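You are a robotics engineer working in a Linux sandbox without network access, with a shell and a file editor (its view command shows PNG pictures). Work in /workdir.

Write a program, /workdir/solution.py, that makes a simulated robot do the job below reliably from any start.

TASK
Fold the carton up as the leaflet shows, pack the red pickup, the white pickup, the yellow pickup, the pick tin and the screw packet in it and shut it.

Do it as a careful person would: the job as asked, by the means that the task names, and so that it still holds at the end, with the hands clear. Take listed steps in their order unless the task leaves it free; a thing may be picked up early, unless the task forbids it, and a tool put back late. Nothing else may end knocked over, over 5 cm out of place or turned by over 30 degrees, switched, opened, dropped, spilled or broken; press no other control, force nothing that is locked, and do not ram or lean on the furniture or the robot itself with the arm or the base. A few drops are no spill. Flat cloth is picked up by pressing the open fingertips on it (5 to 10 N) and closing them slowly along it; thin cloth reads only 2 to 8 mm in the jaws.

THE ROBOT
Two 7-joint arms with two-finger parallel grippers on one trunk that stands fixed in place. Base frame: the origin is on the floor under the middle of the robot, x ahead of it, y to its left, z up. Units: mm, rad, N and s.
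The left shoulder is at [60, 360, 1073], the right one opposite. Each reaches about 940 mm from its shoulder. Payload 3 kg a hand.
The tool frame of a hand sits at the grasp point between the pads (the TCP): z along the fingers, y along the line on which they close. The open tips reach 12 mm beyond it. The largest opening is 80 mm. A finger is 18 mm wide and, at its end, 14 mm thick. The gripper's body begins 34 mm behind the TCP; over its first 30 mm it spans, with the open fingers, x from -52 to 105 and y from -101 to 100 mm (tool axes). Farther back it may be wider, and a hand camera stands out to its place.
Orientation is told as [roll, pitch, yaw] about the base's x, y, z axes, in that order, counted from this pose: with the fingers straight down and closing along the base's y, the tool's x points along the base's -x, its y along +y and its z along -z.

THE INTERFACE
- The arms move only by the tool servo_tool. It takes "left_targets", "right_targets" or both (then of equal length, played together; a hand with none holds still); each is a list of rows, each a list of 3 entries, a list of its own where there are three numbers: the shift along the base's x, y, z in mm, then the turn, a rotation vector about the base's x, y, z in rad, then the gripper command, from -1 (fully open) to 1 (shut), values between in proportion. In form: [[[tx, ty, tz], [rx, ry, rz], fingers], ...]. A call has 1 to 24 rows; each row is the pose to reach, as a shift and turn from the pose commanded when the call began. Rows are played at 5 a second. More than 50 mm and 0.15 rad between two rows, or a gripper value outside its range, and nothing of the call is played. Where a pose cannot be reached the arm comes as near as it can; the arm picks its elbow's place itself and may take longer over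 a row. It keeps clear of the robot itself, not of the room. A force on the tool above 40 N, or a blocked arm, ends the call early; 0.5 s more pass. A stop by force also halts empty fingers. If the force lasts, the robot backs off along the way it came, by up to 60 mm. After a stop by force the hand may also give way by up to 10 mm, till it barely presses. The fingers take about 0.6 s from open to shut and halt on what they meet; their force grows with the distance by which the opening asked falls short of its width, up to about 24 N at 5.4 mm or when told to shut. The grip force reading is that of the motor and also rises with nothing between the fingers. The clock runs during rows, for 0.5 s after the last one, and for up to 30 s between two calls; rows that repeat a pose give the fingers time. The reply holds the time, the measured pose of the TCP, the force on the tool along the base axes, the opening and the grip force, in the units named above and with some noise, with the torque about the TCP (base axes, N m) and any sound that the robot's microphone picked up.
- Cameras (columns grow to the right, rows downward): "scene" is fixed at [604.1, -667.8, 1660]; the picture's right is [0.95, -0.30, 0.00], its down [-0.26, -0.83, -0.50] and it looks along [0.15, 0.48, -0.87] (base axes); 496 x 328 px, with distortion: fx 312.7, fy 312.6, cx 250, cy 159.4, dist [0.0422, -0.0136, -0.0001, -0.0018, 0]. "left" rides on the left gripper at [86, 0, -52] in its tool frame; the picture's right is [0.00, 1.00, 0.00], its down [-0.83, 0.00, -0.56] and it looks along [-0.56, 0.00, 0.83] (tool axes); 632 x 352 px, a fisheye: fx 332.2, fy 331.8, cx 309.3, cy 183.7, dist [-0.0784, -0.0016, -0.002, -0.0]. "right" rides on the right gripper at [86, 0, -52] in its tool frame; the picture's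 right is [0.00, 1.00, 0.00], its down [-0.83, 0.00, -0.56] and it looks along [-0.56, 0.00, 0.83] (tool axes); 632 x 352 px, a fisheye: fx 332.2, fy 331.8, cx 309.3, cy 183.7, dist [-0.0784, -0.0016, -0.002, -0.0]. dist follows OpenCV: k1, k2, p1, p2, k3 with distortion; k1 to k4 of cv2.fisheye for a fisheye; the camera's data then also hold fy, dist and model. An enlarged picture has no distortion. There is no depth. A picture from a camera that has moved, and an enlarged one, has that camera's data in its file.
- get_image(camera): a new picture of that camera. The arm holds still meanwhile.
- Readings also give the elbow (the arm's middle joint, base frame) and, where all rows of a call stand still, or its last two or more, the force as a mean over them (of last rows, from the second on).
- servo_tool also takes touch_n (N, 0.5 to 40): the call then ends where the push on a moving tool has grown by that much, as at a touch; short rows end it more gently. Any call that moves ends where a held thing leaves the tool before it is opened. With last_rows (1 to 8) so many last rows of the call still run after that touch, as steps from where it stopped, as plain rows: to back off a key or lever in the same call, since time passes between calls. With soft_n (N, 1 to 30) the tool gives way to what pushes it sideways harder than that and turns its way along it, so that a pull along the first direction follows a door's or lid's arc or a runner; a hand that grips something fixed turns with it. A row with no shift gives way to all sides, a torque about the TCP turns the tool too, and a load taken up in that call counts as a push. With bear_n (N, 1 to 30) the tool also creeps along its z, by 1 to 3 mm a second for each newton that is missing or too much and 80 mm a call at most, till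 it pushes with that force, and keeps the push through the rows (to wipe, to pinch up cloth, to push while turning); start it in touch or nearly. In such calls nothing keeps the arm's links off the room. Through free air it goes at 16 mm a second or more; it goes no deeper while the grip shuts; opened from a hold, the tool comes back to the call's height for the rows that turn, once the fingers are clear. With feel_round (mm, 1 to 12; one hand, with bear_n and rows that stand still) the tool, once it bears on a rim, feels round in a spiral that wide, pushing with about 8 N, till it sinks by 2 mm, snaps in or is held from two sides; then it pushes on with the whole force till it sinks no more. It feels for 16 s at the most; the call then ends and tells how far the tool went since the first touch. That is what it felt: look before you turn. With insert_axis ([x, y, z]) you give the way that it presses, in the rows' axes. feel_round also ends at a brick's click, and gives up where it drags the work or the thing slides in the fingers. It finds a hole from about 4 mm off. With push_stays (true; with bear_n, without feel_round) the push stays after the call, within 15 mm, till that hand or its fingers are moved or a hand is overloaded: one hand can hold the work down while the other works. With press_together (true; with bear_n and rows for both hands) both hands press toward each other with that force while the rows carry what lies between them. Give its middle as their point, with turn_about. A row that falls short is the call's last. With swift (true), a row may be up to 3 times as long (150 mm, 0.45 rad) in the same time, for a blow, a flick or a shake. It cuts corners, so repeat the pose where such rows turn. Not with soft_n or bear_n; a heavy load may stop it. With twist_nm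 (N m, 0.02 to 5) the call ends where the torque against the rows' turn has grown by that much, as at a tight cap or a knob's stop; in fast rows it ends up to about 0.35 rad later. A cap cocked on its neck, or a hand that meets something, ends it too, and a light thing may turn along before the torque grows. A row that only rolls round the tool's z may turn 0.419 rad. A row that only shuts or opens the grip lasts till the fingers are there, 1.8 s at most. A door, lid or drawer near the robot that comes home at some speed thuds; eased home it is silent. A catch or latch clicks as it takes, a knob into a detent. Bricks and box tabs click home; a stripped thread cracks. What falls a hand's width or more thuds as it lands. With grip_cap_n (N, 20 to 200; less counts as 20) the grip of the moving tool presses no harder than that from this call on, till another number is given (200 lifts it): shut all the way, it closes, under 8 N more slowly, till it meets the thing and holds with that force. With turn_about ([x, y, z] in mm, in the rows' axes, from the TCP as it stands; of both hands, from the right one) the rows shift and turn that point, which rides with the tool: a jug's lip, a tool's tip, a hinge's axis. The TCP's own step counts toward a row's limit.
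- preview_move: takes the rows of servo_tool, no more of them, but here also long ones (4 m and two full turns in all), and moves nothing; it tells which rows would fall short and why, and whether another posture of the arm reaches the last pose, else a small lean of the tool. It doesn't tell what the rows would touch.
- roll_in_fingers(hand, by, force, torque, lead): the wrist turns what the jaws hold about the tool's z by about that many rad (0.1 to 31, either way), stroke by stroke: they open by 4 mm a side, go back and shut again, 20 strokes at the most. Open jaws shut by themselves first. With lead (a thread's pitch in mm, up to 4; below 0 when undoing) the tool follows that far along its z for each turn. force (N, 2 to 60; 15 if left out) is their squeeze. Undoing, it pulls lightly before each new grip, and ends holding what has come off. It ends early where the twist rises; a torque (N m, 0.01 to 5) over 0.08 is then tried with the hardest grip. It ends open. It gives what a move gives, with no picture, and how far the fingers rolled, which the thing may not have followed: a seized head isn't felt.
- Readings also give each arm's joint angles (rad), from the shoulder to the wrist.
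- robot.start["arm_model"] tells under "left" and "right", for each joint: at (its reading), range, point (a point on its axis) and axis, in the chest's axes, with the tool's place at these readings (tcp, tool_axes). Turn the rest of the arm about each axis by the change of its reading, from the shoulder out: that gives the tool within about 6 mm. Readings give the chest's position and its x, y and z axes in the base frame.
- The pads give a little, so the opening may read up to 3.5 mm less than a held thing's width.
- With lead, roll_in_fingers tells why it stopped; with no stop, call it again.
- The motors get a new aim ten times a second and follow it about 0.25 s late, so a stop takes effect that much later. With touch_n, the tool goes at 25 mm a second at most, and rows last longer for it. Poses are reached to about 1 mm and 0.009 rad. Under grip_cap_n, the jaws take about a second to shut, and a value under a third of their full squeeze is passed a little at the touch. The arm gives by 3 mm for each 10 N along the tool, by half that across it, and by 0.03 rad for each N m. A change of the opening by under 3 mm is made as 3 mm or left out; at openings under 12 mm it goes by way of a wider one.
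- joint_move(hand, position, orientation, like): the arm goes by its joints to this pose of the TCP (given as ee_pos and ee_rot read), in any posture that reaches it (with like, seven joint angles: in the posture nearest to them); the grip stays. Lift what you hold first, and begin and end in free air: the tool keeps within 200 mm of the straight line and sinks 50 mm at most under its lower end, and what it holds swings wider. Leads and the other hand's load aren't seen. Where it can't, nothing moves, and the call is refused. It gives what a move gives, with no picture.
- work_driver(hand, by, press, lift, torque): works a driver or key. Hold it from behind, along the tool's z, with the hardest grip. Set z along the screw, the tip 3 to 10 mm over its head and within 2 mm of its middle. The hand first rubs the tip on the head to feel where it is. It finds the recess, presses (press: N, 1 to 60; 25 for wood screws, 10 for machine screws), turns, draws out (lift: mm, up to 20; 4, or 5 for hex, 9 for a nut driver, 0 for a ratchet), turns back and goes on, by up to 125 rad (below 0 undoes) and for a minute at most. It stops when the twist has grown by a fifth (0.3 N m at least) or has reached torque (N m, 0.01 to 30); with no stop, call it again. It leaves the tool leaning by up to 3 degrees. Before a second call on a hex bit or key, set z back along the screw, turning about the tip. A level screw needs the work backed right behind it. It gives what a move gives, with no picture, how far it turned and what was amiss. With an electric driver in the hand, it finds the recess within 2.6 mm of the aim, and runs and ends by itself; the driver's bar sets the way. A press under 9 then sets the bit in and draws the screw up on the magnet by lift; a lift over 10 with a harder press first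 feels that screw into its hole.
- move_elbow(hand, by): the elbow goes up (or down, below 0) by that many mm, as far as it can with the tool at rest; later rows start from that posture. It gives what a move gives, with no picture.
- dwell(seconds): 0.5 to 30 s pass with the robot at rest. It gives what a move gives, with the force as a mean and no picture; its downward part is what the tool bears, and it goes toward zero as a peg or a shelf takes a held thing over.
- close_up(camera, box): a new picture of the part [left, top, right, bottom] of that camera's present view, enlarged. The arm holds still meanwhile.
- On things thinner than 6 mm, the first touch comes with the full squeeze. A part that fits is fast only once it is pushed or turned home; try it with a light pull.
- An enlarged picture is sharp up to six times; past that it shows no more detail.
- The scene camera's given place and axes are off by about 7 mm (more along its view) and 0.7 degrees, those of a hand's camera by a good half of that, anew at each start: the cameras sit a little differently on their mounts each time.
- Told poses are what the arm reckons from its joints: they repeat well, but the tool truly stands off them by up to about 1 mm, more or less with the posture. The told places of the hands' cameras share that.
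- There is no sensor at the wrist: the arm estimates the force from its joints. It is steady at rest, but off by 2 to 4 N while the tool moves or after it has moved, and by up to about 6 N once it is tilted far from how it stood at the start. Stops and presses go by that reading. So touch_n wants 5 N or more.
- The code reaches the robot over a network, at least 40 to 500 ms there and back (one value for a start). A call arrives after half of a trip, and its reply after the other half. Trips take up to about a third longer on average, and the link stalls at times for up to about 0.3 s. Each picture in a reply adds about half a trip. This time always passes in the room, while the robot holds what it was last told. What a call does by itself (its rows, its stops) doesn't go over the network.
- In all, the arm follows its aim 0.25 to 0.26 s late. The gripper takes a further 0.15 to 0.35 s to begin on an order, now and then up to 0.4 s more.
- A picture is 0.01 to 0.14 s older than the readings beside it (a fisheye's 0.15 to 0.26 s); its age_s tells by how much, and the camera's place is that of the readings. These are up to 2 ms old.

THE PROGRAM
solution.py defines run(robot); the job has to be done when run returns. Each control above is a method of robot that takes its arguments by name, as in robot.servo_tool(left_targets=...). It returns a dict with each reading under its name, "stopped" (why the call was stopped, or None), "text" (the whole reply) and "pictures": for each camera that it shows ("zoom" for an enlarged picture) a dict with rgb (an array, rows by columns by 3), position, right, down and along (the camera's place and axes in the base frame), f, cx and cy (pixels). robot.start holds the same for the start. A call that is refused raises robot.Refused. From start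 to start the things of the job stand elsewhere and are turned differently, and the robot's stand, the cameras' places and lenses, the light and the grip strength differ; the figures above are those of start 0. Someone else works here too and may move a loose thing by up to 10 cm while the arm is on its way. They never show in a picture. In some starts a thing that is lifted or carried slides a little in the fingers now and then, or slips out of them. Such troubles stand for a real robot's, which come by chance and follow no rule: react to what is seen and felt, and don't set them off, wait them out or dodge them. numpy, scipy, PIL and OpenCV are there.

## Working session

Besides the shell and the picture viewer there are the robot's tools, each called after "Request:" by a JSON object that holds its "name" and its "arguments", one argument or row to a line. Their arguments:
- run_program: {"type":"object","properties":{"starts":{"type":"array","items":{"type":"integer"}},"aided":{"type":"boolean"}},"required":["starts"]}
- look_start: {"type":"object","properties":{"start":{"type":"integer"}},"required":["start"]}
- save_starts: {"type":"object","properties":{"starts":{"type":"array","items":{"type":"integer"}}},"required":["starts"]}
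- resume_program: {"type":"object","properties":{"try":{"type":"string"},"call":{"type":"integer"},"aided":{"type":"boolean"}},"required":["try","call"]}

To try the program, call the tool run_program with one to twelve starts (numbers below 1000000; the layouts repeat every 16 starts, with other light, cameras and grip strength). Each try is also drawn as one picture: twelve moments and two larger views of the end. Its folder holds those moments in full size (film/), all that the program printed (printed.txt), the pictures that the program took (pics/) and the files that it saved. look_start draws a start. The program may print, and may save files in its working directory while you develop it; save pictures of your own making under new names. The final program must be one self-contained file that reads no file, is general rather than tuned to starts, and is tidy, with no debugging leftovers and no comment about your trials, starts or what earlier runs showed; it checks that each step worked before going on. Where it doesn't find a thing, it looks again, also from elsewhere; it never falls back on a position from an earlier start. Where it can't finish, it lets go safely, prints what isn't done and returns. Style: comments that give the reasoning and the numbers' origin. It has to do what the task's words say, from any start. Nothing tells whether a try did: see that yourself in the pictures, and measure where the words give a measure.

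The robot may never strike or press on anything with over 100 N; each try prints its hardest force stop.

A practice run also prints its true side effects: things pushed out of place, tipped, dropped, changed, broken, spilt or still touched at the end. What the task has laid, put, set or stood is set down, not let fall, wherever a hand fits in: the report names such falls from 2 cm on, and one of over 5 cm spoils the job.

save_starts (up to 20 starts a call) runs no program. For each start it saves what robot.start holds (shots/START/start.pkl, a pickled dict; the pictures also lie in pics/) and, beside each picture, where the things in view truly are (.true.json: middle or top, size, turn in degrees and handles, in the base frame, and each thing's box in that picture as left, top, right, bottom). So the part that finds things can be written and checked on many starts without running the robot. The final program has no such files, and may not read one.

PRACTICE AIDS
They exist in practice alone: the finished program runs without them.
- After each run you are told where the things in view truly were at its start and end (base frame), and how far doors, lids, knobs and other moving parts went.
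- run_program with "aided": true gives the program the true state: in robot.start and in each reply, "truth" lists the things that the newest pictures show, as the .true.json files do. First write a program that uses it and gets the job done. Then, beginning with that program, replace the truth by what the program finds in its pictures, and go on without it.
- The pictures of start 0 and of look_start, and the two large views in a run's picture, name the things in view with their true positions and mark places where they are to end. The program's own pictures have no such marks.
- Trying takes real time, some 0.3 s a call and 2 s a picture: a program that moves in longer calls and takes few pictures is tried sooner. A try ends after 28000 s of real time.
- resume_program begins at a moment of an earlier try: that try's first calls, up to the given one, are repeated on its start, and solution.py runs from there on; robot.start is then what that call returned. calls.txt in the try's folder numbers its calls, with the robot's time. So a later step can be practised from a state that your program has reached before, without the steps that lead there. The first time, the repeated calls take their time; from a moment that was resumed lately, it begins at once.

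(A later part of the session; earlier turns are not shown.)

```bash
cd /workdir && cat src/f_tray.py
```

```text
CHAIN = 'front', 'top', 'inner'
SPRUNG = {'front': 50, 'top': 54, 'inner': 58}      # as these spring back when the tabs have missed
LATCHED = {'front': 89.5, 'top': 88, 'inner': 92,
           **{(name, s): 90 for name in ('side', 'front ear') for s in (NEAR, FAR)}}


class TrayFolder(Bench):
    """Steps 2 to 6 of the leaflet.

    A crease that is held for some seconds springs back to about 0.66 of its angle less 12 degrees,
    so each panel is bent well past where it is to stand.
    """

    LOOKS = {RIGHT: ((0, -100, 150), (90, 0, -15)), LEFT: ((0, 150, 150), (-90, 0, 5))}

    # Ways to hold the blank down: hand, point, tool angles, opening. Two fingers far apart keep it from turning.
    ON_INNER_WALL = LEFT, (0, 163, CARD), (-90, 0, 13), OPEN
    ON_LID = RIGHT, (0, -158, CARD), (90, 0, -12), OPEN
    ON_BASE = RIGHT, (25, -50, CARD), (90, -10, -9), 0      # leaning, its body fits inside one side and over the other

    def lies_astray(self):
        """Too far in for a finger to get under the front's corner, too far out to be held, or out of its range?"""
        x, y, yaw = self.on_table()
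        y_least, y_most = self.folding_range()
        return not (53 < x - 170 * sin(yaw) < 70 and abs(yaw) < 6 and y_least - 12 < y < y_most + 10)

    def put_back(self):
        """Take the half-folded blank by its far side and slide it back to its place."""
        pinch, goal = (HALF + 2, 0, 36), self.laid_at(OVERHANG_AT, np.mean(self.folding_range()))
        self.park(LEFT)
        self.hands.travel(RIGHT, self.carton.place(*pinch) + UP * 35, self.axes(90), 34, self.height(110))
        self.hands.go(RIGHT, to(self.carton.place(*pinch), mm=12), to(opening=0, wait=0.8),
                      to(goal.place(*pinch), goal.axes @ pointing(90), mm=10, deg=3), to(opening=24, wait=0.6),
                      to(goal.place(*pinch) + UP * 60))
        self.carton = goal
        self.park(RIGHT)

    def look_held(self, hold, scans):
        """Have the blank held down in this way, and look at it with the hand that is free to work."""
        holder, point, angles, opening = hold
        hand = LEFT if holder == RIGHT else RIGHT

        def look():
            sides = [('side', s) for s in (NEAR, FAR) if self.carton['side', s] > 10]
            self.observe(hand, *self.LOOKS[hand], scans, [side for side in sides if side not in scans])

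        if self.pressing.get(holder) != point:
            for busy in list(self.pressing):
                self.lift_off(busy, 100)
            for _ in range(3):      # while nothing holds it, it may be moved
                self.hands.travel(hand, self.carton.place(*self.LOOKS[hand][0]), self.axes(*self.LOOKS[hand][1]),
                                  OPEN, self.height(110))
                self.hands.travel(holder, self.carton.place(*point) + UP * 130, self.axes(*angles), opening,
                                  self.height(110))
                look()
                if self.carton['side', FAR] < 60 or not self.lies_astray():
                    break
                self.put_back()
            # With its elbow out, the right wrist leaves room for the left hand beside it.
            self.hands.set_elbow(RIGHT, 0.7 if hold == self.ON_BASE else 0.1)
            self.press(holder, point, self.axes(*angles), opening, 25)
        look()

    def stands(self, hold, crease, least):
        self.look_held(hold, {crease: (-14, 104)})
        return self.carton[crease] >= least

    # -- step 2: the sides

    def at_side(self, s, y, axes, angle, overlap, push):
        """The TCP that has the fingers against a side's edge at this angle, reaching `overlap` past that edge."""
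        out = s * self.carton.axes[:, 0]
        lean = math.degrees(math.asin(axes[:, 2] @ out))
        tip = (self.carton.place(s * HALF, y, CARD / 2) + 49 * swing(out, UP, angle)
               + CARD / 2 * swing(out, UP, angle - 90) - overlap * swing(out, UP, max(angle, 90 + lean))
               + push * swing(out, UP, max(180, angle + 90)))
        return tip - leading(axes, -out - UP / 2), axes

    def start_far_side(self, attempt):
        """No finger gets under card that lies flat, but pushed against its edge, friction takes it up."""
        axes, push = self.axes(180, 0, -15), (9, 7, 10, 9)[attempt]
        start, _ = self.at_side(FAR, 62, axes, 0, 0, -6)
        self.hands.travel(RIGHT, start + UP * 25, axes, 0, self.height(80))
        rise = [to(*self.at_side(FAR, 62, axes, a, max(0, a - 25) * 0.12, push * min(1, 1.3 - a / 90)), mm=2.5)
                for a in np.linspace(0, 62, 10)[1:]]
        clear = rise[-1][0] + self.carton.axes[:, 0] * 30 + UP * 5
        self.hands.go(RIGHT, to(start + UP * 6, mm=15), to(start - UP * 0.9, mm=1.5),
                      to(*self.at_side(FAR, 62, axes, 0, 0.7, push), mm=2, wait=0.4), *rise,
                      to(clear, mm=6), to(clear + UP * 50))

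    def fold_side(self, s):
        """Bend a side as far as its ears allow (140 degrees), which leaves it standing at about 80."""
        def pose(angle, push):
            if s == FAR:
                return self.at_side(s, 45, self.axes(90, 0, -18), angle, 9, push)
            # The near side hangs over the table's edge, and a finger that leans out wedges under it.
            flat = np.interp(angle, (10, 45), (1, 0))
            return self.at_side(s, 0, self.axes(-90, -16 * flat, 10), angle, 9 + 4 * flat, push + 3 * flat)

        hand, now = RIGHT if s == FAR else LEFT, self.carton['side', s]
        self.hands.travel(hand, *pose(now, -13), 0, self.height(100))
        back = [to(*pose(a, 0), mm=10) for a in np.linspace(156, 76, 6)]
        self.hands.go(hand, *[to(*pose(a, 2), mm=4, deg=3) for a in np.linspace(now, 156, 16)], to(wait=3), *back,
                      to(back[-1][0] + UP * 50 + self.carton.axes[:, 0] * s * 5))
        self.carton['side', s] = 80

    def fold_sides(self):
        def started():
            self.press(LEFT, (-35, 70, CARD), self.axes(-90, -8, 18), 0, 24)
            self.observe(RIGHT, (110, 0, 130), (180, 0, -15), {('side', FAR): (0, 60)})
            return self.carton['side', FAR] > 10

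        self.achieve('lifting the far side', started, self.start_far_side, tries=4)
        for s, hold in ((FAR, self.ON_INNER_WALL), (NEAR, self.ON_LID)):
            self.achieve('folding a side up', lambda: self.stands(hold, ('side', s), 78), lambda _: self.fold_side(s))

    # -- step 3: the ears

    def fold_ear(self, hand, axes, ear):
        """Sweep an ear round its upright crease with the side of the shut fingers."""
        s, end = ear[1], 1 if ear[0] == 'front ear' else -1
        crease = self.carton.place(s * 91, FRONT_EAR if end > 0 else BACK_EAR, 0)
        straight, inward = end * self.carton.axes[:, 1], -s * self.carton.axes[:, 0]
        corners = np.array([axes @ vec(x, y, z) for x in (-HALF_FINGER, HALF_FINGER)
                            for y in (-FINGER, FINGER) for z in (-5, TIP)])

        def tcp(angle, gap=0):
            way = swing(straight, inward, angle + 90)
            share = np.exp(corners @ way / 1.5)         # the corner that touches, changing over smoothly
            touching = share @ corners / share.sum()
            touching += way * ((corners @ way).max() - touching @ way)
            # At first it pushes low, so that the side doesn't tip in; later it slides up and toward the crease.
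            # Both keep the ear's corner from jamming on the card under it.
            point = (crease + swing(straight, inward, angle) * np.interp(angle, (40, 90, 140), (45, 33, 38))
                     - way * (gap + CARD / 2) - touching)
            tip = self.height(np.interp(angle, (40, 100, 108, 135), (17, 29, 29, 13)))
            return vec(*point[:2], tip - leading(axes, -UP)[2])

        now = self.carton[ear] - 6
        self.hands.travel(hand, tcp(now, 12), axes, 0, self.height(100))
        most = 140 if end > 0 else 134      # a back ear is pinched square later; more here would bend the side out
        self.hands.go(hand, *[to(tcp(a), mm=7) for a in np.linspace(now, most, 19)], to(wait=3),
                      *[to(tcp(a), mm=10) for a in np.linspace(most, 56, 7)], to(tcp(56) + UP * 55))
        self.carton[ear] = 76

    def fold_ears(self):
        def sweep(hand, ear, attempt):
            if hand == RIGHT:
                self.fold_ear(hand, self.axes(90), ear)
            elif ear[1] == NEAR:
                self.fold_ear(hand, self.axes(-90, 0, 10), ear)
            else:       # to reach, it leans along the ear as far as its camera allows, and only then over the ear
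                x, y = lean_to_reach(self.carton.place(128 + 10 * attempt, 128, 0))
                lean_y = min(10 + y, 20)
                self.fold_ear(hand, self.axes(-90, min(0, x + 0.6 * (lean_y - y)), lean_y), ear)

        for hand, hold, name, sides in ((LEFT, self.ON_LID, 'front ear', (FAR, NEAR)),
                                        (RIGHT, self.ON_INNER_WALL, 'back ear', (NEAR, FAR))):
            for ear in [(name, s) for s in sides]:
                self.achieve('folding an ear in', lambda: self.stands(hold, ear, 62), lambda n: sweep(hand, ear, n))

    def stand_sides(self):
        """A crease stays anywhere in a band of some 12 degrees; the ears' sweeps leave the sides at its low end."""
        self.look_held(self.ON_INNER_WALL, {('side', s): (56, 100) for s in (NEAR, FAR)})
        for s, y, axes in ((NEAR, -30, self.axes(90, 4, -6)), (FAR, 0, self.axes(90, 0, -18))):
            clear = self.at_side(s, y, axes, self.carton['side', s], 12, -10)
            self.hands.travel(RIGHT, *clear, 0, self.height(100))
            self.hands.go(RIGHT, to(*self.at_side(s, y, axes, 90, 12, 2), mm=3, wait=1), to(*clear, mm=5))
            self.carton['side', s] = 82

    # -- steps 4 to 6: the front wall, its top and the inner wall

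    def start_front(self):
        """Hook the leaning fingers under the corner that hangs over the table's edge and raise the three panels."""
        axes = self.axes(-90, -40, 0)
        x, _, yaw = self.on_table()
        tip_x = min(-69, (170 * sin(yaw) - x) / cos(yaw) - 6)       # 6 mm short of the table
        if tip_x < -78:
            raise Trouble('the front wall no longer hangs over the edge')
        rise = (tip_x + 82) / math.tan(math.radians(40))            # from the tip up to where the card's edge rests

        def tcp(angle, radius, x=tip_x, below=0):
            return (self.carton.place(x, HALF + radius * cos(angle), radius * sin(angle) - rise - below)
                    - axes @ vec(-HALF_FINGER, FINGER, TIP))

        self.hands.travel(LEFT, tcp(0, 84, -112, 9), axes, 0, self.height(100))
        self.hands.go(LEFT, to(tcp(0, 84, below=9), mm=8), to(tcp(0, 84), mm=3),
                      *[to(tcp(a, 84 - a / 12), mm=5) for a in np.linspace(0, 68, 9)[1:]], to(wait=2),
                      *[to(tcp(a, 84), mm=10) for a in (55, 40, 25, 14)], to(tcp(14, 84, -112), mm=10),
                      to(tcp(14, 84, -112) + UP * 70))
        self.carton.update(front=26, top=8, inner=3)

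    def inner_finger(self, y, z, axes, opening=40, x=-35, corner=(0, FINGER / 2)):
        """The left hand with the tip of the finger that goes inside the tray at this point."""
        return self.carton.place(x, y, z) - axes @ vec(corner[0], -opening / 2 - corner[1], TIP), axes, opening

    def lay_top_over(self):
        """One finger raises the wall and lays its top over; then the hand turns, so that the other is outside."""
        def under_end(*angles):
            a, b, c = np.cumsum(angles)
            return (vec(0, HALF + 9, 0.5) + WALL * swing(EY, UP, a) + 6 * swing(EY, UP, b) + 49 * swing(EY, UP, c)
                    + CARD / 2 * swing(EY, UP, c - 90) - 10 * swing(EY, UP, max(c, 90)))[1:]

        finger, axes = self.inner_finger, self.axes(-90, -11, 10)
        now = [self.carton[name] for name in CHAIN]
        stages = [now] + [k for k in ((35, 22, 8), (49, 30, 10), (60, 30, 10), (70, 30, 8), (80, 28, 8), (87, 28, 8))
                          if sum(k) > sum(now) + 5]
        y, z = under_end(*now)
        self.hands.travel(LEFT, *finger(y + 10, z, axes), self.height(130))
        self.hands.go(LEFT, *[to(*finger(*under_end(*k), axes), mm=5) for k in stages])
        self.report('curl')
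        # Pressed close to its creases, the wall's top bears on the ears and so draws the sides upright.
        self.hands.go(LEFT, *[to(*finger(y, z, axes), mm=4) for y, z in ((67, 77), (66, 66), (66, 57), (66, 49))])
        self.report(49)
        self.carton.update(SPRUNG, inner=5)
        pivot = dict(x=-42, corner=(HALF_FINGER, FINGER))
        self.hands.go(LEFT, to(*finger(60, 50, axes, **pivot), mm=4), to(*finger(43, 52, axes, **pivot), mm=4))
        self.lift_off(RIGHT, 20)
        self.hands.go(RIGHT, to(self.carton.place(20, -120, 150)))
        self.hands.go(LEFT, *[to(*finger(43, 52, self.axes(-90 * t, -8 - 3 * t, 10 * t * t), **pivot), mm=8, deg=6)
                              for t in np.linspace(1, 0, 10)])
        self.report('pivot')

    def catch_curl(self):
        """A roll that has sprung open is taken between the fingers again, from along the wall, and stood up."""
        def pose(angle, height):
            outside = vec(0, HALF, CARD / 2) + height * swing(EY, UP, angle) + 8 * swing(EY, UP, angle - 90)
            axes = self.axes(0, -5, min(90 - angle, 25))
            return self.carton.place(*(outside - EX * 33)) - axes @ vec(0, 22, TIP), axes, 44

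        now = self.carton['front']
        self.hands.travel(LEFT, *pose(now - 4, 90), self.height(130))
        self.hands.go(LEFT, to(*pose(now - 4, 42), mm=6))
        self.report('caught')
        self.hands.go(LEFT, *[to(*pose(a, 42), mm=3, deg=3) for a in np.linspace(now, 96, 7)])
        self.lift_off(RIGHT, 100)

    def tuck_inner(self):
        """Plough the inner wall down, pinch it to the front wall and press its tabs into their slots."""
        axes, clicks = self.axes(0, -5, 0), self.hands.clicks
        for y, z, opening, wait in ((49, 43, 40, 0), (49, 35, 40, 2), (51, 28, 33, 0), (55, 22, 28, 0)):
            self.hands.go(LEFT, to(*self.inner_finger(y, z, axes, opening, x=-33), mm=3, wait=wait))
            self.report(z)
        self.hands.go(LEFT, to(*self.inner_finger(55, 14, axes, 28, x=-33), mm=3))
        self.carton.update(LATCHED)
        tcp, _, _ = self.inner_finger(72, 11, axes, 9, x=-33)
        for _ in range(3):
            self.hands.go(LEFT, to(tcp, axes, 0, mm=3, wait=0.8))
            self.report('shut')
            for rock in (-7, 5, -7):        # rocking walks the tabs over the base; three layers of card are 9 mm
                if self.hands.width(LEFT) > 11:
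                    self.hands.go(LEFT, to(axes=turn(self.carton.axes[:, 0] * rock) @ axes, deg=1.7),
                                  to(axes=axes, deg=1.7))
                    self.report(f'rock {rock}')
            # The palm has to press the wall's top while the pinch keeps the tabs over their slots. The pads would
            # bear the whole push by friction, so the hand is swayed, which lets them slip down.
            for depth, lean in ((9, -5), (12, -13), (15, 3), (17, -5)):
                self.hands.go(LEFT, to(tcp - UP * depth, self.axes(0, lean, 0), mm=2, deg=2))
                self.report(f'press {depth}')
            # Once the tabs are in the slots' mouths the pinch is eased, and the whole push sends them home.
            self.hands.go(LEFT, to(tcp - UP * 10, opening=13, mm=4, wait=0.4), to(tcp - UP * 21, mm=2, wait=1))
            self.report('press more')
            if self.hands.clicks > clicks:
                break
        self.hands.go(LEFT, to(tcp, mm=4), to(opening=40, wait=0.4), to(tcp + UP * 70, mm=25))

    def fold_front(self):
        def rolled():
            return self.carton['top'] > 40

        def latched():
            if not rolled():
                self.look_held(self.ON_BASE, dict.fromkeys(CHAIN, (0, 100)))
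                return False
            self.observe(LEFT, *self.LOOKS[LEFT], {'front': (30, 94)})
            return self.carton['front'] > 70

        def go_on(_):
            if rolled():
                self.carton.update(SPRUNG, front=self.carton['front'])
                self.look_held(self.ON_LID, {'front': (30, 70)})
                self.catch_curl()
            elif self.carton['front'] > 12:
                self.lay_top_over()
            else:
                return self.start_front()
            self.tuck_inner()

        self.achieve('rolling the front wall over', latched, go_on, tries=6)
        self.carton.update(LATCHED)
        # The tabs click at half their depth. A fingertip, lower on the inside, sends the inner wall all the way down.
        self.press(LEFT, (0, 74, WALL + CARD), self.axes(-90, 0, -6), 0, 28)
        self.hands.go(LEFT, to(wait=2))
        self.report('seat')
        self.lift_off(LEFT)
```

```bash
cd /workdir && ls runs/099_start51 && wc -l runs/099_start51/calls.txt && cut -c1-220 runs/099_start51/calls.txt | sed -n 60,175p
```

```text
calls.txt
film
film.png
pics
printed.txt
solution.py
505 runs/099_start51/calls.txt
60 115.7 s get_image
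61 117.7 s servo_tool
62 120.7 s servo_tool
63 121.9 s servo_tool
64 122.8 s servo_tool
65 122.9 s get_image
66 125.9 s servo_tool
67 131.3 s servo_tool
68 136.7 s servo_tool
69 140.3 s servo_tool
70 142.5 s servo_tool
71 143.5 s servo_tool
72 143.6 s get_image
73 146.2 s servo_tool
74 147.6 s servo_tool
75 149.0 s servo_tool
76 150.2 s servo_tool
77 151.2 s servo_tool
78 151.3 s get_image
79 152.8 s joint_move
80 154.4 s servo_tool
81 157.3 s servo_tool
82 158.6 s servo_tool
83 159.5 s servo_tool
84 159.6 s get_image
85 163.1 s servo_tool
86 168.7 s servo_tool
87 174.1 s servo_tool
88 179.5 s servo_tool
89 182.2 s servo_tool
90 183.2 s servo_tool
91 183.3 s get_image
92 184.9 s servo_tool
93 185.9 s servo_tool
94 186.0 s get_image
95 188.6 s servo_tool
96 194.0 s servo_tool
97 199.4 s servo_tool
98 201.6 s servo_tool
99 203.0 s servo_tool
100 204.0 s servo_tool
101 204.1 s get_image
102 205.7 s servo_tool
103 206.7 s servo_tool
104 206.8 s get_image
105 209.4 s servo_tool
106 214.8 s servo_tool
107 220.4 s servo_tool
108 222.6 s servo_tool
109 223.9 s servo_tool
110 225.0 s servo_tool
111 225.1 s get_image
112 227.7 s servo_tool
113 229.1 s servo_tool
114 230.4 s servo_tool
115 231.6 s servo_tool
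116 232.6 s servo_tool
117 232.7 s get_image
118 235.8 s servo_tool
119 237.8 s servo_tool
120 243.3 s servo_tool
121 246.5 s servo_tool
122 248.9 s servo_tool
123 252.1 s servo_tool
124 253.3 s servo_tool
125 254.3 s servo_tool
126 254.3 s get_image
127 256.4 s servo_tool
128 259.4 s servo_tool
129 260.6 s servo_tool
130 261.6 s servo_tool
131 261.6 s get_image
132 264.1 s servo_tool
133 269.5 s servo_tool
134 274.9 s servo_tool
135 276.7 s servo_tool
136 278.8 s servo_tool
137 279.8 s servo_tool
138 279.9 s get_image
139 281.5 s servo_tool
140 282.5 s servo_tool
141 282.6 s get_image
142 285.4 s servo_tool
143 290.8 s servo_tool
144 296.2 s servo_tool
145 298.2 s servo_tool
146 300.3 s servo_tool
147 301.3 s servo_tool
148 301.4 s get_image
149 303.0 s servo_tool
150 304.0 s servo_tool
151 304.1 s get_image
152 306.5 s servo_tool
153 310.6 s servo_tool
154 313.2 s servo_tool
155 317.4 s servo_tool
156 319.6 s servo_tool
157 320.8 s servo_tool
158 322.8 s servo_tool
159 324.0 s servo_tool
160 325.0 s servo_tool
161 325.1 s get_image
162 328.7 s joint_move
163 330.4 s servo_tool
164 333.4 s servo_tool
165 334.6 s servo_tool
166 335.6 s servo_tool
167 335.7 s get_image
168 339.6 s servo_tool
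169 345.0 s servo_tool
170 350.4 s servo_tool
171 354.4 s servo_tool
172 356.8 s servo_tool
173 357.8 s servo_tool
174 357.9 s get_image
175 361.0 s servo_tool
```

View /workdir/runs/099_start51/film.png

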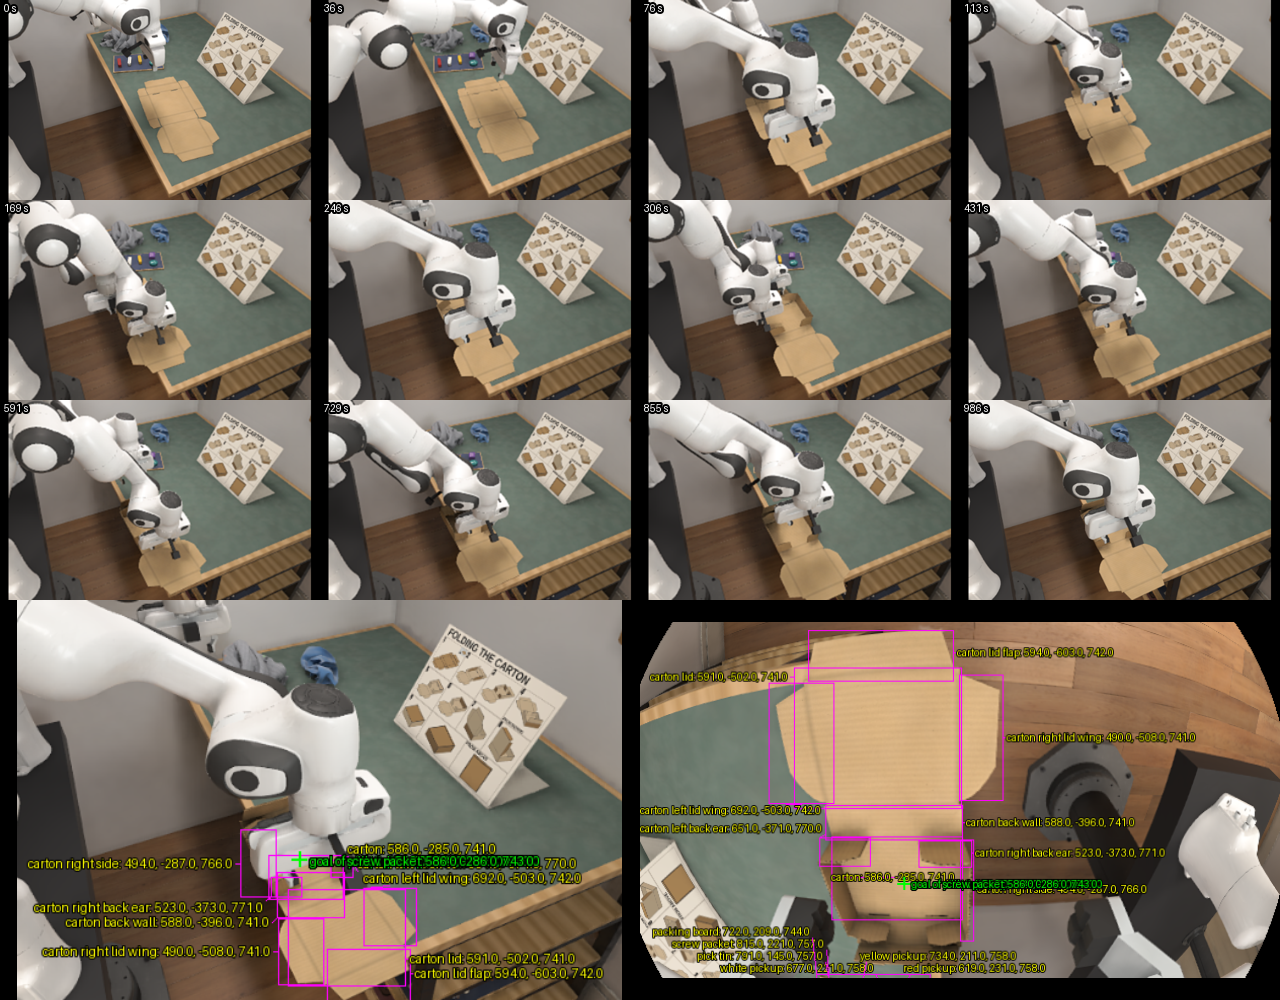

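```bash
cd /workdir && cut -c1-220 runs/099_start51/calls.txt | sed -n 175,300p | awk '{printf "%s | ", $0} NR%4==0{print ""}' ; ls runs/099_start51/pics | grep png | tr '\n' ' '
```

```text
175 361.0 s servo_tool | 176 366.4 s servo_tool | 177 368.6 s servo_tool | 178 371.6 s servo_tool | 
179 374.0 s servo_tool | 180 375.6 s servo_tool | 181 377.0 s servo_tool | 182 381.4 s servo_tool | 
183 382.8 s servo_tool | 184 386.0 s servo_tool | 185 387.2 s servo_tool | 186 388.6 s servo_tool | 
187 391.2 s servo_tool | 188 393.9 s servo_tool | 189 394.9 s servo_tool | 190 398.4 s servo_tool | 
191 400.1 s servo_tool | 192 400.2 s get_image | 193 401.8 s servo_tool | 194 402.8 s servo_tool | 
195 404.6 s servo_tool | 196 405.8 s servo_tool | 197 406.8 s servo_tool | 198 406.9 s get_image | 
199 410.0 s servo_tool | 200 412.2 s servo_tool | 201 417.5 s servo_tool | 202 420.7 s servo_tool | 
203 423.3 s servo_tool | 204 425.6 s servo_tool | 205 426.8 s servo_tool | 206 427.8 s servo_tool | 
207 427.9 s get_image | 208 430.7 s joint_move | 209 432.3 s servo_tool | 210 435.3 s servo_tool | 
211 436.5 s servo_tool | 212 437.5 s servo_tool | 213 437.6 s get_image | 214 441.4 s servo_tool | 
215 443.6 s servo_tool | 216 447.6 s servo_tool | 217 449.8 s servo_tool | 218 451.2 s servo_tool | 
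219 454.4 s servo_tool | 220 455.6 s servo_tool | 221 456.6 s servo_tool | 222 459.3 s servo_tool | 
223 463.2 s servo_tool | 224 464.2 s servo_tool | 225 467.6 s servo_tool | 226 468.8 s servo_tool | 
227 468.9 s get_image | 228 471.0 s servo_tool | 229 471.9 s servo_tool | 230 472.0 s get_image | 
231 474.1 s servo_tool | 232 475.1 s servo_tool | 233 476.6 s servo_tool | 234 477.8 s servo_tool | 
235 478.8 s servo_tool | 236 478.9 s get_image | 237 480.8 s servo_tool | 238 483.7 s servo_tool | 
239 484.9 s servo_tool | 240 485.9 s servo_tool | 241 486.0 s get_image | 242 490.0 s servo_tool | 
243 492.2 s servo_tool | 244 496.2 s servo_tool | 245 498.4 s servo_tool | 246 499.8 s servo_tool | 
247 503.0 s servo_tool | 248 504.4 s servo_tool | 249 507.0 s servo_tool | 250 509.8 s servo_tool | 
251 510.8 s servo_tool | 252 514.2 s servo_tool | 253 515.2 s servo_tool | 254 515.3 s get_image | 
255 516.8 s servo_tool | 256 517.8 s servo_tool | 257 519.2 s servo_tool | 258 520.4 s servo_tool | 
259 521.4 s servo_tool | 260 521.5 s get_image | 261 524.7 s servo_tool | 262 526.9 s servo_tool | 
263 532.7 s servo_tool | 264 535.9 s servo_tool | 265 538.3 s servo_tool | 266 540.6 s servo_tool | 
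267 541.8 s servo_tool | 268 542.8 s servo_tool | 269 542.9 s get_image | 270 544.8 s servo_tool | 
271 547.8 s servo_tool | 272 549.0 s servo_tool | 273 550.8 s servo_tool | 274 550.9 s get_image | 
275 554.7 s servo_tool | 276 556.9 s servo_tool | 277 560.9 s servo_tool | 278 563.1 s servo_tool | 
279 564.5 s servo_tool | 280 567.7 s servo_tool | 281 568.9 s servo_tool | 282 570.0 s servo_tool | 
283 572.6 s servo_tool | 284 576.5 s servo_tool | 285 577.5 s servo_tool | 286 580.9 s servo_tool | 
287 581.9 s servo_tool | 288 581.9 s get_image | 289 584.2 s servo_tool | 290 585.2 s servo_tool | 
291 586.6 s servo_tool | 292 587.8 s servo_tool | 293 588.8 s servo_tool | 294 588.9 s get_image | 
295 590.7 s servo_tool | 296 593.8 s servo_tool | 297 595.8 s servo_tool | 298 596.8 s servo_tool | 
299 596.8 s get_image | 300 600.7 s servo_tool | 000_left.png 000_right.png 000_scene.png 005_right.png 009_right.png 013_right.png 016_right.png 027_right.png 033_right.png 041_right.png 048_left.png 051_left.png 055_left.png 061_right.png 070_right.png 078_right.png 084_right.png 093_right.png 100_left.png 107_left.png 116_left.png 119_left.png 127_left.png 131_left.png 139_left.png 146_right.png 156_right.png 162_right.png 170_right.png 173_right.png 181_right.png 184_right.png 196_left.png 202_left.png 210_left.png 230_left.png 237_left.png 246_left.png 253_left.png 268_left.png 271_left.png 278_left.png 283_left.png 297_left.png 303_left.png 313_left.png 318_left.png 333_left.png 339_left.png 345_left.png 360_left.png 364_left.png 370_left.png 380_left.png 386_left.png 401_left.png 407_left.png 412_left.png 427_left.png 433_left.png 443_left.png 448_left.png 462_left.png 465_left.png 471_left.png 476_left.png 491_left.png 497_left.png 506_left.png 512_left.png 527_left.png 530_left.png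 536_left.png 541_left.png 556_left.png 
```

```bash
cd /workdir && cat src/d_hands.py
```

```text
# ---------------------------------------------------------------- the hands

TIP = 12.6              # the fingers end this far beyond the TCP
FINGER = 13.6           # a finger's end is this thick ...
HALF_FINGER = 9.0       # ... and twice this wide
OPEN = 80.0
GIVE = 0.6              # mm that the aim has to lie under a surface for each newton of push
SHOULDER = {LEFT: vec(60, 360, 0), RIGHT: vec(60, -360, 0)}
UPRIGHT_REACH = 792     # at table height with the fingers straight down, by the arm's model, with 8 mm to spare
DOWN_AXES = np.diag([-1.0, 1.0, -1.0])
MID_YAW = {LEFT: -85, RIGHT: 50}        # the middle of what each wrist can turn through over the table


class Blocked(Trouble):
    """A move was ended by too much force, or could not be reached."""


def pointing(yaw, lean_x=0, lean_y=0):
    """Tool axes: fingers down, turned by yaw, with the wrist leaning toward +x and +y.

    At yaw 0 the jaws close along y and the camera is on the -x side; at 90 they close along x, camera at -y.
    """
    return turn(vec(-lean_y, lean_x, 0)) @ turn(UP * yaw) @ DOWN_AXES


def yaw_and_lean(hand, axes):
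    """The inverse of pointing(), with the yaw counted within this wrist's range."""
    wrist = -axes[:, 2]
    lean = unit(wrist * (1, 1, 0) + 1e-12) * math.degrees(math.acos(min(wrist[2], 1)))
    upright = turn(vec(lean[1], -lean[0], 0)) @ axes @ DOWN_AXES
    yaw = math.degrees(math.atan2(upright[1, 0], upright[0, 0]))
    return vec(MID_YAW[hand] + wrap(yaw - MID_YAW[hand]), lean[0], lean[1])


def leading(axes, direction, opening=0):
    """The fingertips' corner (or the middle of their edge) that leads in this direction, from the TCP."""
    corners = np.array([axes @ vec(x, y * (opening / 2 + FINGER), TIP)
                        for x in (-HALF_FINGER, HALF_FINGER) for y in (-1, 1)])
    ahead = corners @ direction
    return corners[ahead > ahead.max() - 0.3].mean(0)


def reach_of(place):
    """How far a place is from the left shoulder, as seen from above."""
    return np.linalg.norm((place - SHOULDER[LEFT])[:2])


def within_reach(place, reach):
    """The place, drawn toward the left shoulder if it is farther from that than `reach`."""
    return place + unit((SHOULDER[LEFT] - place) * (1, 1, 0)) * max(reach_of(place) - reach, 0)


def lean_to_reach(place):
    """The lean toward the left shoulder that gets the fingers down to this place, by the arm's model."""
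    lean = np.interp(reach_of(place), (UPRIGHT_REACH, 836, 869, 884), (0, 15, 30, 42))
    return unit((SHOULDER[LEFT] - place)[:2]) * lean


def to(tcp=None, axes=None, opening=None, mm=45, deg=8, wait=0):
    """One leg of a move: its end (None: as before), how far a row may go (5 rows a second), a pause after it."""
    return tcp, axes, opening, mm, deg, wait


class Hands:
    """Moves the hands to absolute poses, and keeps the poses last commanded, from which rows are counted."""

    def __init__(self, robot):
        self.robot = robot
        self.reading = robot.start
        self.clicks = 0
        self.lost_at = None     # where a held thing last left the fingers
        self.unsure = set()     # a stop makes the pose of that moment the commanded one, and that pose isn't told
        self.tcp, self.axes, self.opening = {}, {}, {}
        for hand in (LEFT, RIGHT):
            self.tcp[hand], self.axes[hand] = self.measured(hand)
            self.opening[hand] = self.width(hand)

    def measured(self, hand):
        return (vec(*self.reading[hand + '_ee_pos']),
                Rotation.from_euler('xyz', self.reading[hand + '_ee_rot']).as_matrix() @ DOWN_AXES)

    def width(self, hand):
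        return self.reading[hand + '_grip_width']

    def force(self, hand):
        return vec(*self.reading[hand + '_contact_force'])

    def lag(self, hand):
        """How far the hand is held off its aim; a finer sign of contact than the force estimate."""
        return self.measured(hand)[0] - self.tcp[hand]

    def go(self, hand, *legs, **options):
        return self.together({hand: legs}, **options)

    def rows(self, paths):
        """Cut the legs of the hands' paths, which run side by side, into rows."""
        rows = [{hand: (self.tcp[hand], self.axes[hand], self.opening[hand]) for hand in paths}]
        for legs in zip(*paths.values()):
            count, pause, spans = 1, 0, {}
            for hand, (tcp, axes, opening, mm, deg, wait) in zip(paths, legs):
                tcp0, axes0, opening0 = rows[-1][hand]
                shift = np.zeros(3) if tcp is None else tcp - tcp0
                twist = np.zeros(3) if axes is None else np.degrees(between(axes0, axes))
                spans[hand] = tcp0, shift, axes0, twist, opening0 if opening is None else opening
                count = max(count, math.ceil(max(np.linalg.norm(shift) / mm, np.linalg.norm(twist) / deg) - 1e-6))
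                pause = max(pause, round(wait * 5))
            rows += [{hand: (tcp + shift * share, turn(twist * share) @ axes, opening)
                      for hand, (tcp, shift, axes, twist, opening) in spans.items()}
                     for share in [(k + 1) / count for k in range(count)] + [1] * pause]
        return rows[1:]

    def together(self, paths, **options):
        """Play the paths. Returns True if they were ended by a touch that was asked for."""
        rows = self.rows(paths)
        while rows:
            # A row's turn is a rotation vector from the call's start, so a call must stay well under half a turn.
            part = [row for row in rows[:24]
                    if all(np.linalg.norm(between(self.axes[h], row[h][1])) < 2.6 for h in paths)]
            targets = {h + '_targets': [[list(row[h][0] - self.tcp[h]), list(between(self.axes[h], row[h][1])),
                                         float(np.clip(1 - row[h][2] / 40, -1, 1))] for row in part] for h in paths}
            try:
                self.reading = self.robot.servo_tool(**targets, **options)
            except self.robot.Refused as refusal:
                raise Blocked(f'a move was refused: {refusal}')
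            self.clicks += str(self.reading.get('heard', '')).count('click')
            stop = self.reading['stopped'] or ''
            at = re.search(r'in row (\d+)', stop)
            done = min(int(at.group(1)), len(part)) if at else len(part)
            for hand in paths:
                self.tcp[hand], self.axes[hand], self.opening[hand] = part[done - 1][hand]
            rows = rows[done:]
            if stop:
                self.unsure = {LEFT, RIGHT}
            if 'as was asked' in stop:      # touches are made straight down, and the aim stays on that line
                for hand in paths:
                    self.tcp[hand] = vec(*self.tcp[hand][:2], self.measured(hand)[0][2])
                return True
            if stop or 'out of reach' in self.reading['text']:
                for hand in (LEFT, RIGHT):
                    if hand in paths or hand in stop:
                        self.tcp[hand], self.axes[hand] = self.measured(hand)
                if 'left the tool' not in stop:
                    raise Blocked(re.split(r' \(the readings|;', stop)[0] or 'a pose was out of reach')
                self.lost_at = self.tcp[LEFT]
                # Card that springs away under a finger is told in the same words as a slip, so go on from here;
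                # whoever holds something checks the opening afterward.
                rows = self.rows({h: [to(*(rows or part[-1:])[0][h], mm=3, deg=3)] for h in paths}) + rows[1:]
        return False

    def travel(self, hand, tcp, axes, opening, over):
        """Go to a pose through free air: up to the height `over`, across, and down."""
        start, end = yaw_and_lean(hand, self.axes[hand]), yaw_and_lean(hand, axes)
        first, last = (vec(p[0], p[1], max(p[2], over)) for p in (self.tcp[hand], tcp))
        parts = 1 + int(abs(end[0] - start[0]) // 90)       # so that the wrist turns the way that it can
        across = [to(first + (last - first) * k / parts, pointing(*(start + (end - start) * k / parts)), opening)
                  for k in range(1, parts + 1)]
        if hand in self.unsure:     # in free air the hand stands within about 1 mm of where it was told to
            self.go(hand, to(first + UP * 10, mm=25, wait=0.2))
            self.unsure.discard(hand)
            measured = self.measured(hand)
            if np.linalg.norm(self.lag(hand)) > 1.8 or np.linalg.norm(between(self.axes[hand], measured[1])) > 0.018:
                self.tcp[hand], self.axes[hand] = measured
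        self.go(hand, to(first, mm=25), *across, to(tcp, axes, mm=25))

    def set_elbow(self, hand, swivel):
        """Swing the elbow till the third joint reads about this (rad), with the tool at rest in free air.

        Left to itself the elbow drifts over many moves, till a joint is at its stop or the arm is in the way.
        """
        if abs(self.reading[hand + '_joint angles'][2] - swivel) < 0.15:
            return
        side, (x, y, _) = 1 if hand == RIGHT else -1, self.tcp[hand] - SHOULDER[hand]
        heading, yaw = math.atan2(y, x), math.radians(yaw_and_lean(hand, self.axes[hand])[0])
        # A posture with the elbow straight up, and how the arm's model has the joints change as it swings.
        like = (vec(side * heading, 0.7, 0, 1.8, 0, 0.7, side * (heading - yaw))
                + swivel * vec(-1.1, 0.3, 1, 0.2, -1.3, 0.2, 0.8))
        try:
            self.reading = self.robot.joint_move(
                hand=hand, position=list(self.tcp[hand]), like=list(like),
                orientation=list(Rotation.from_matrix(self.axes[hand] @ DOWN_AXES).as_euler('xyz')))
        except self.robot.Refused:
            return      # the posture that it has will have to do
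        self.tcp[hand], self.axes[hand] = self.measured(hand)

    def relieve(self, hand):
        """The legs that take the push out of a hand gently, so that nothing springs when it leaves."""
        tcp = self.measured(hand)[0]
        return to(tcp, mm=5), to(tcp + UP * 4, mm=5)
```

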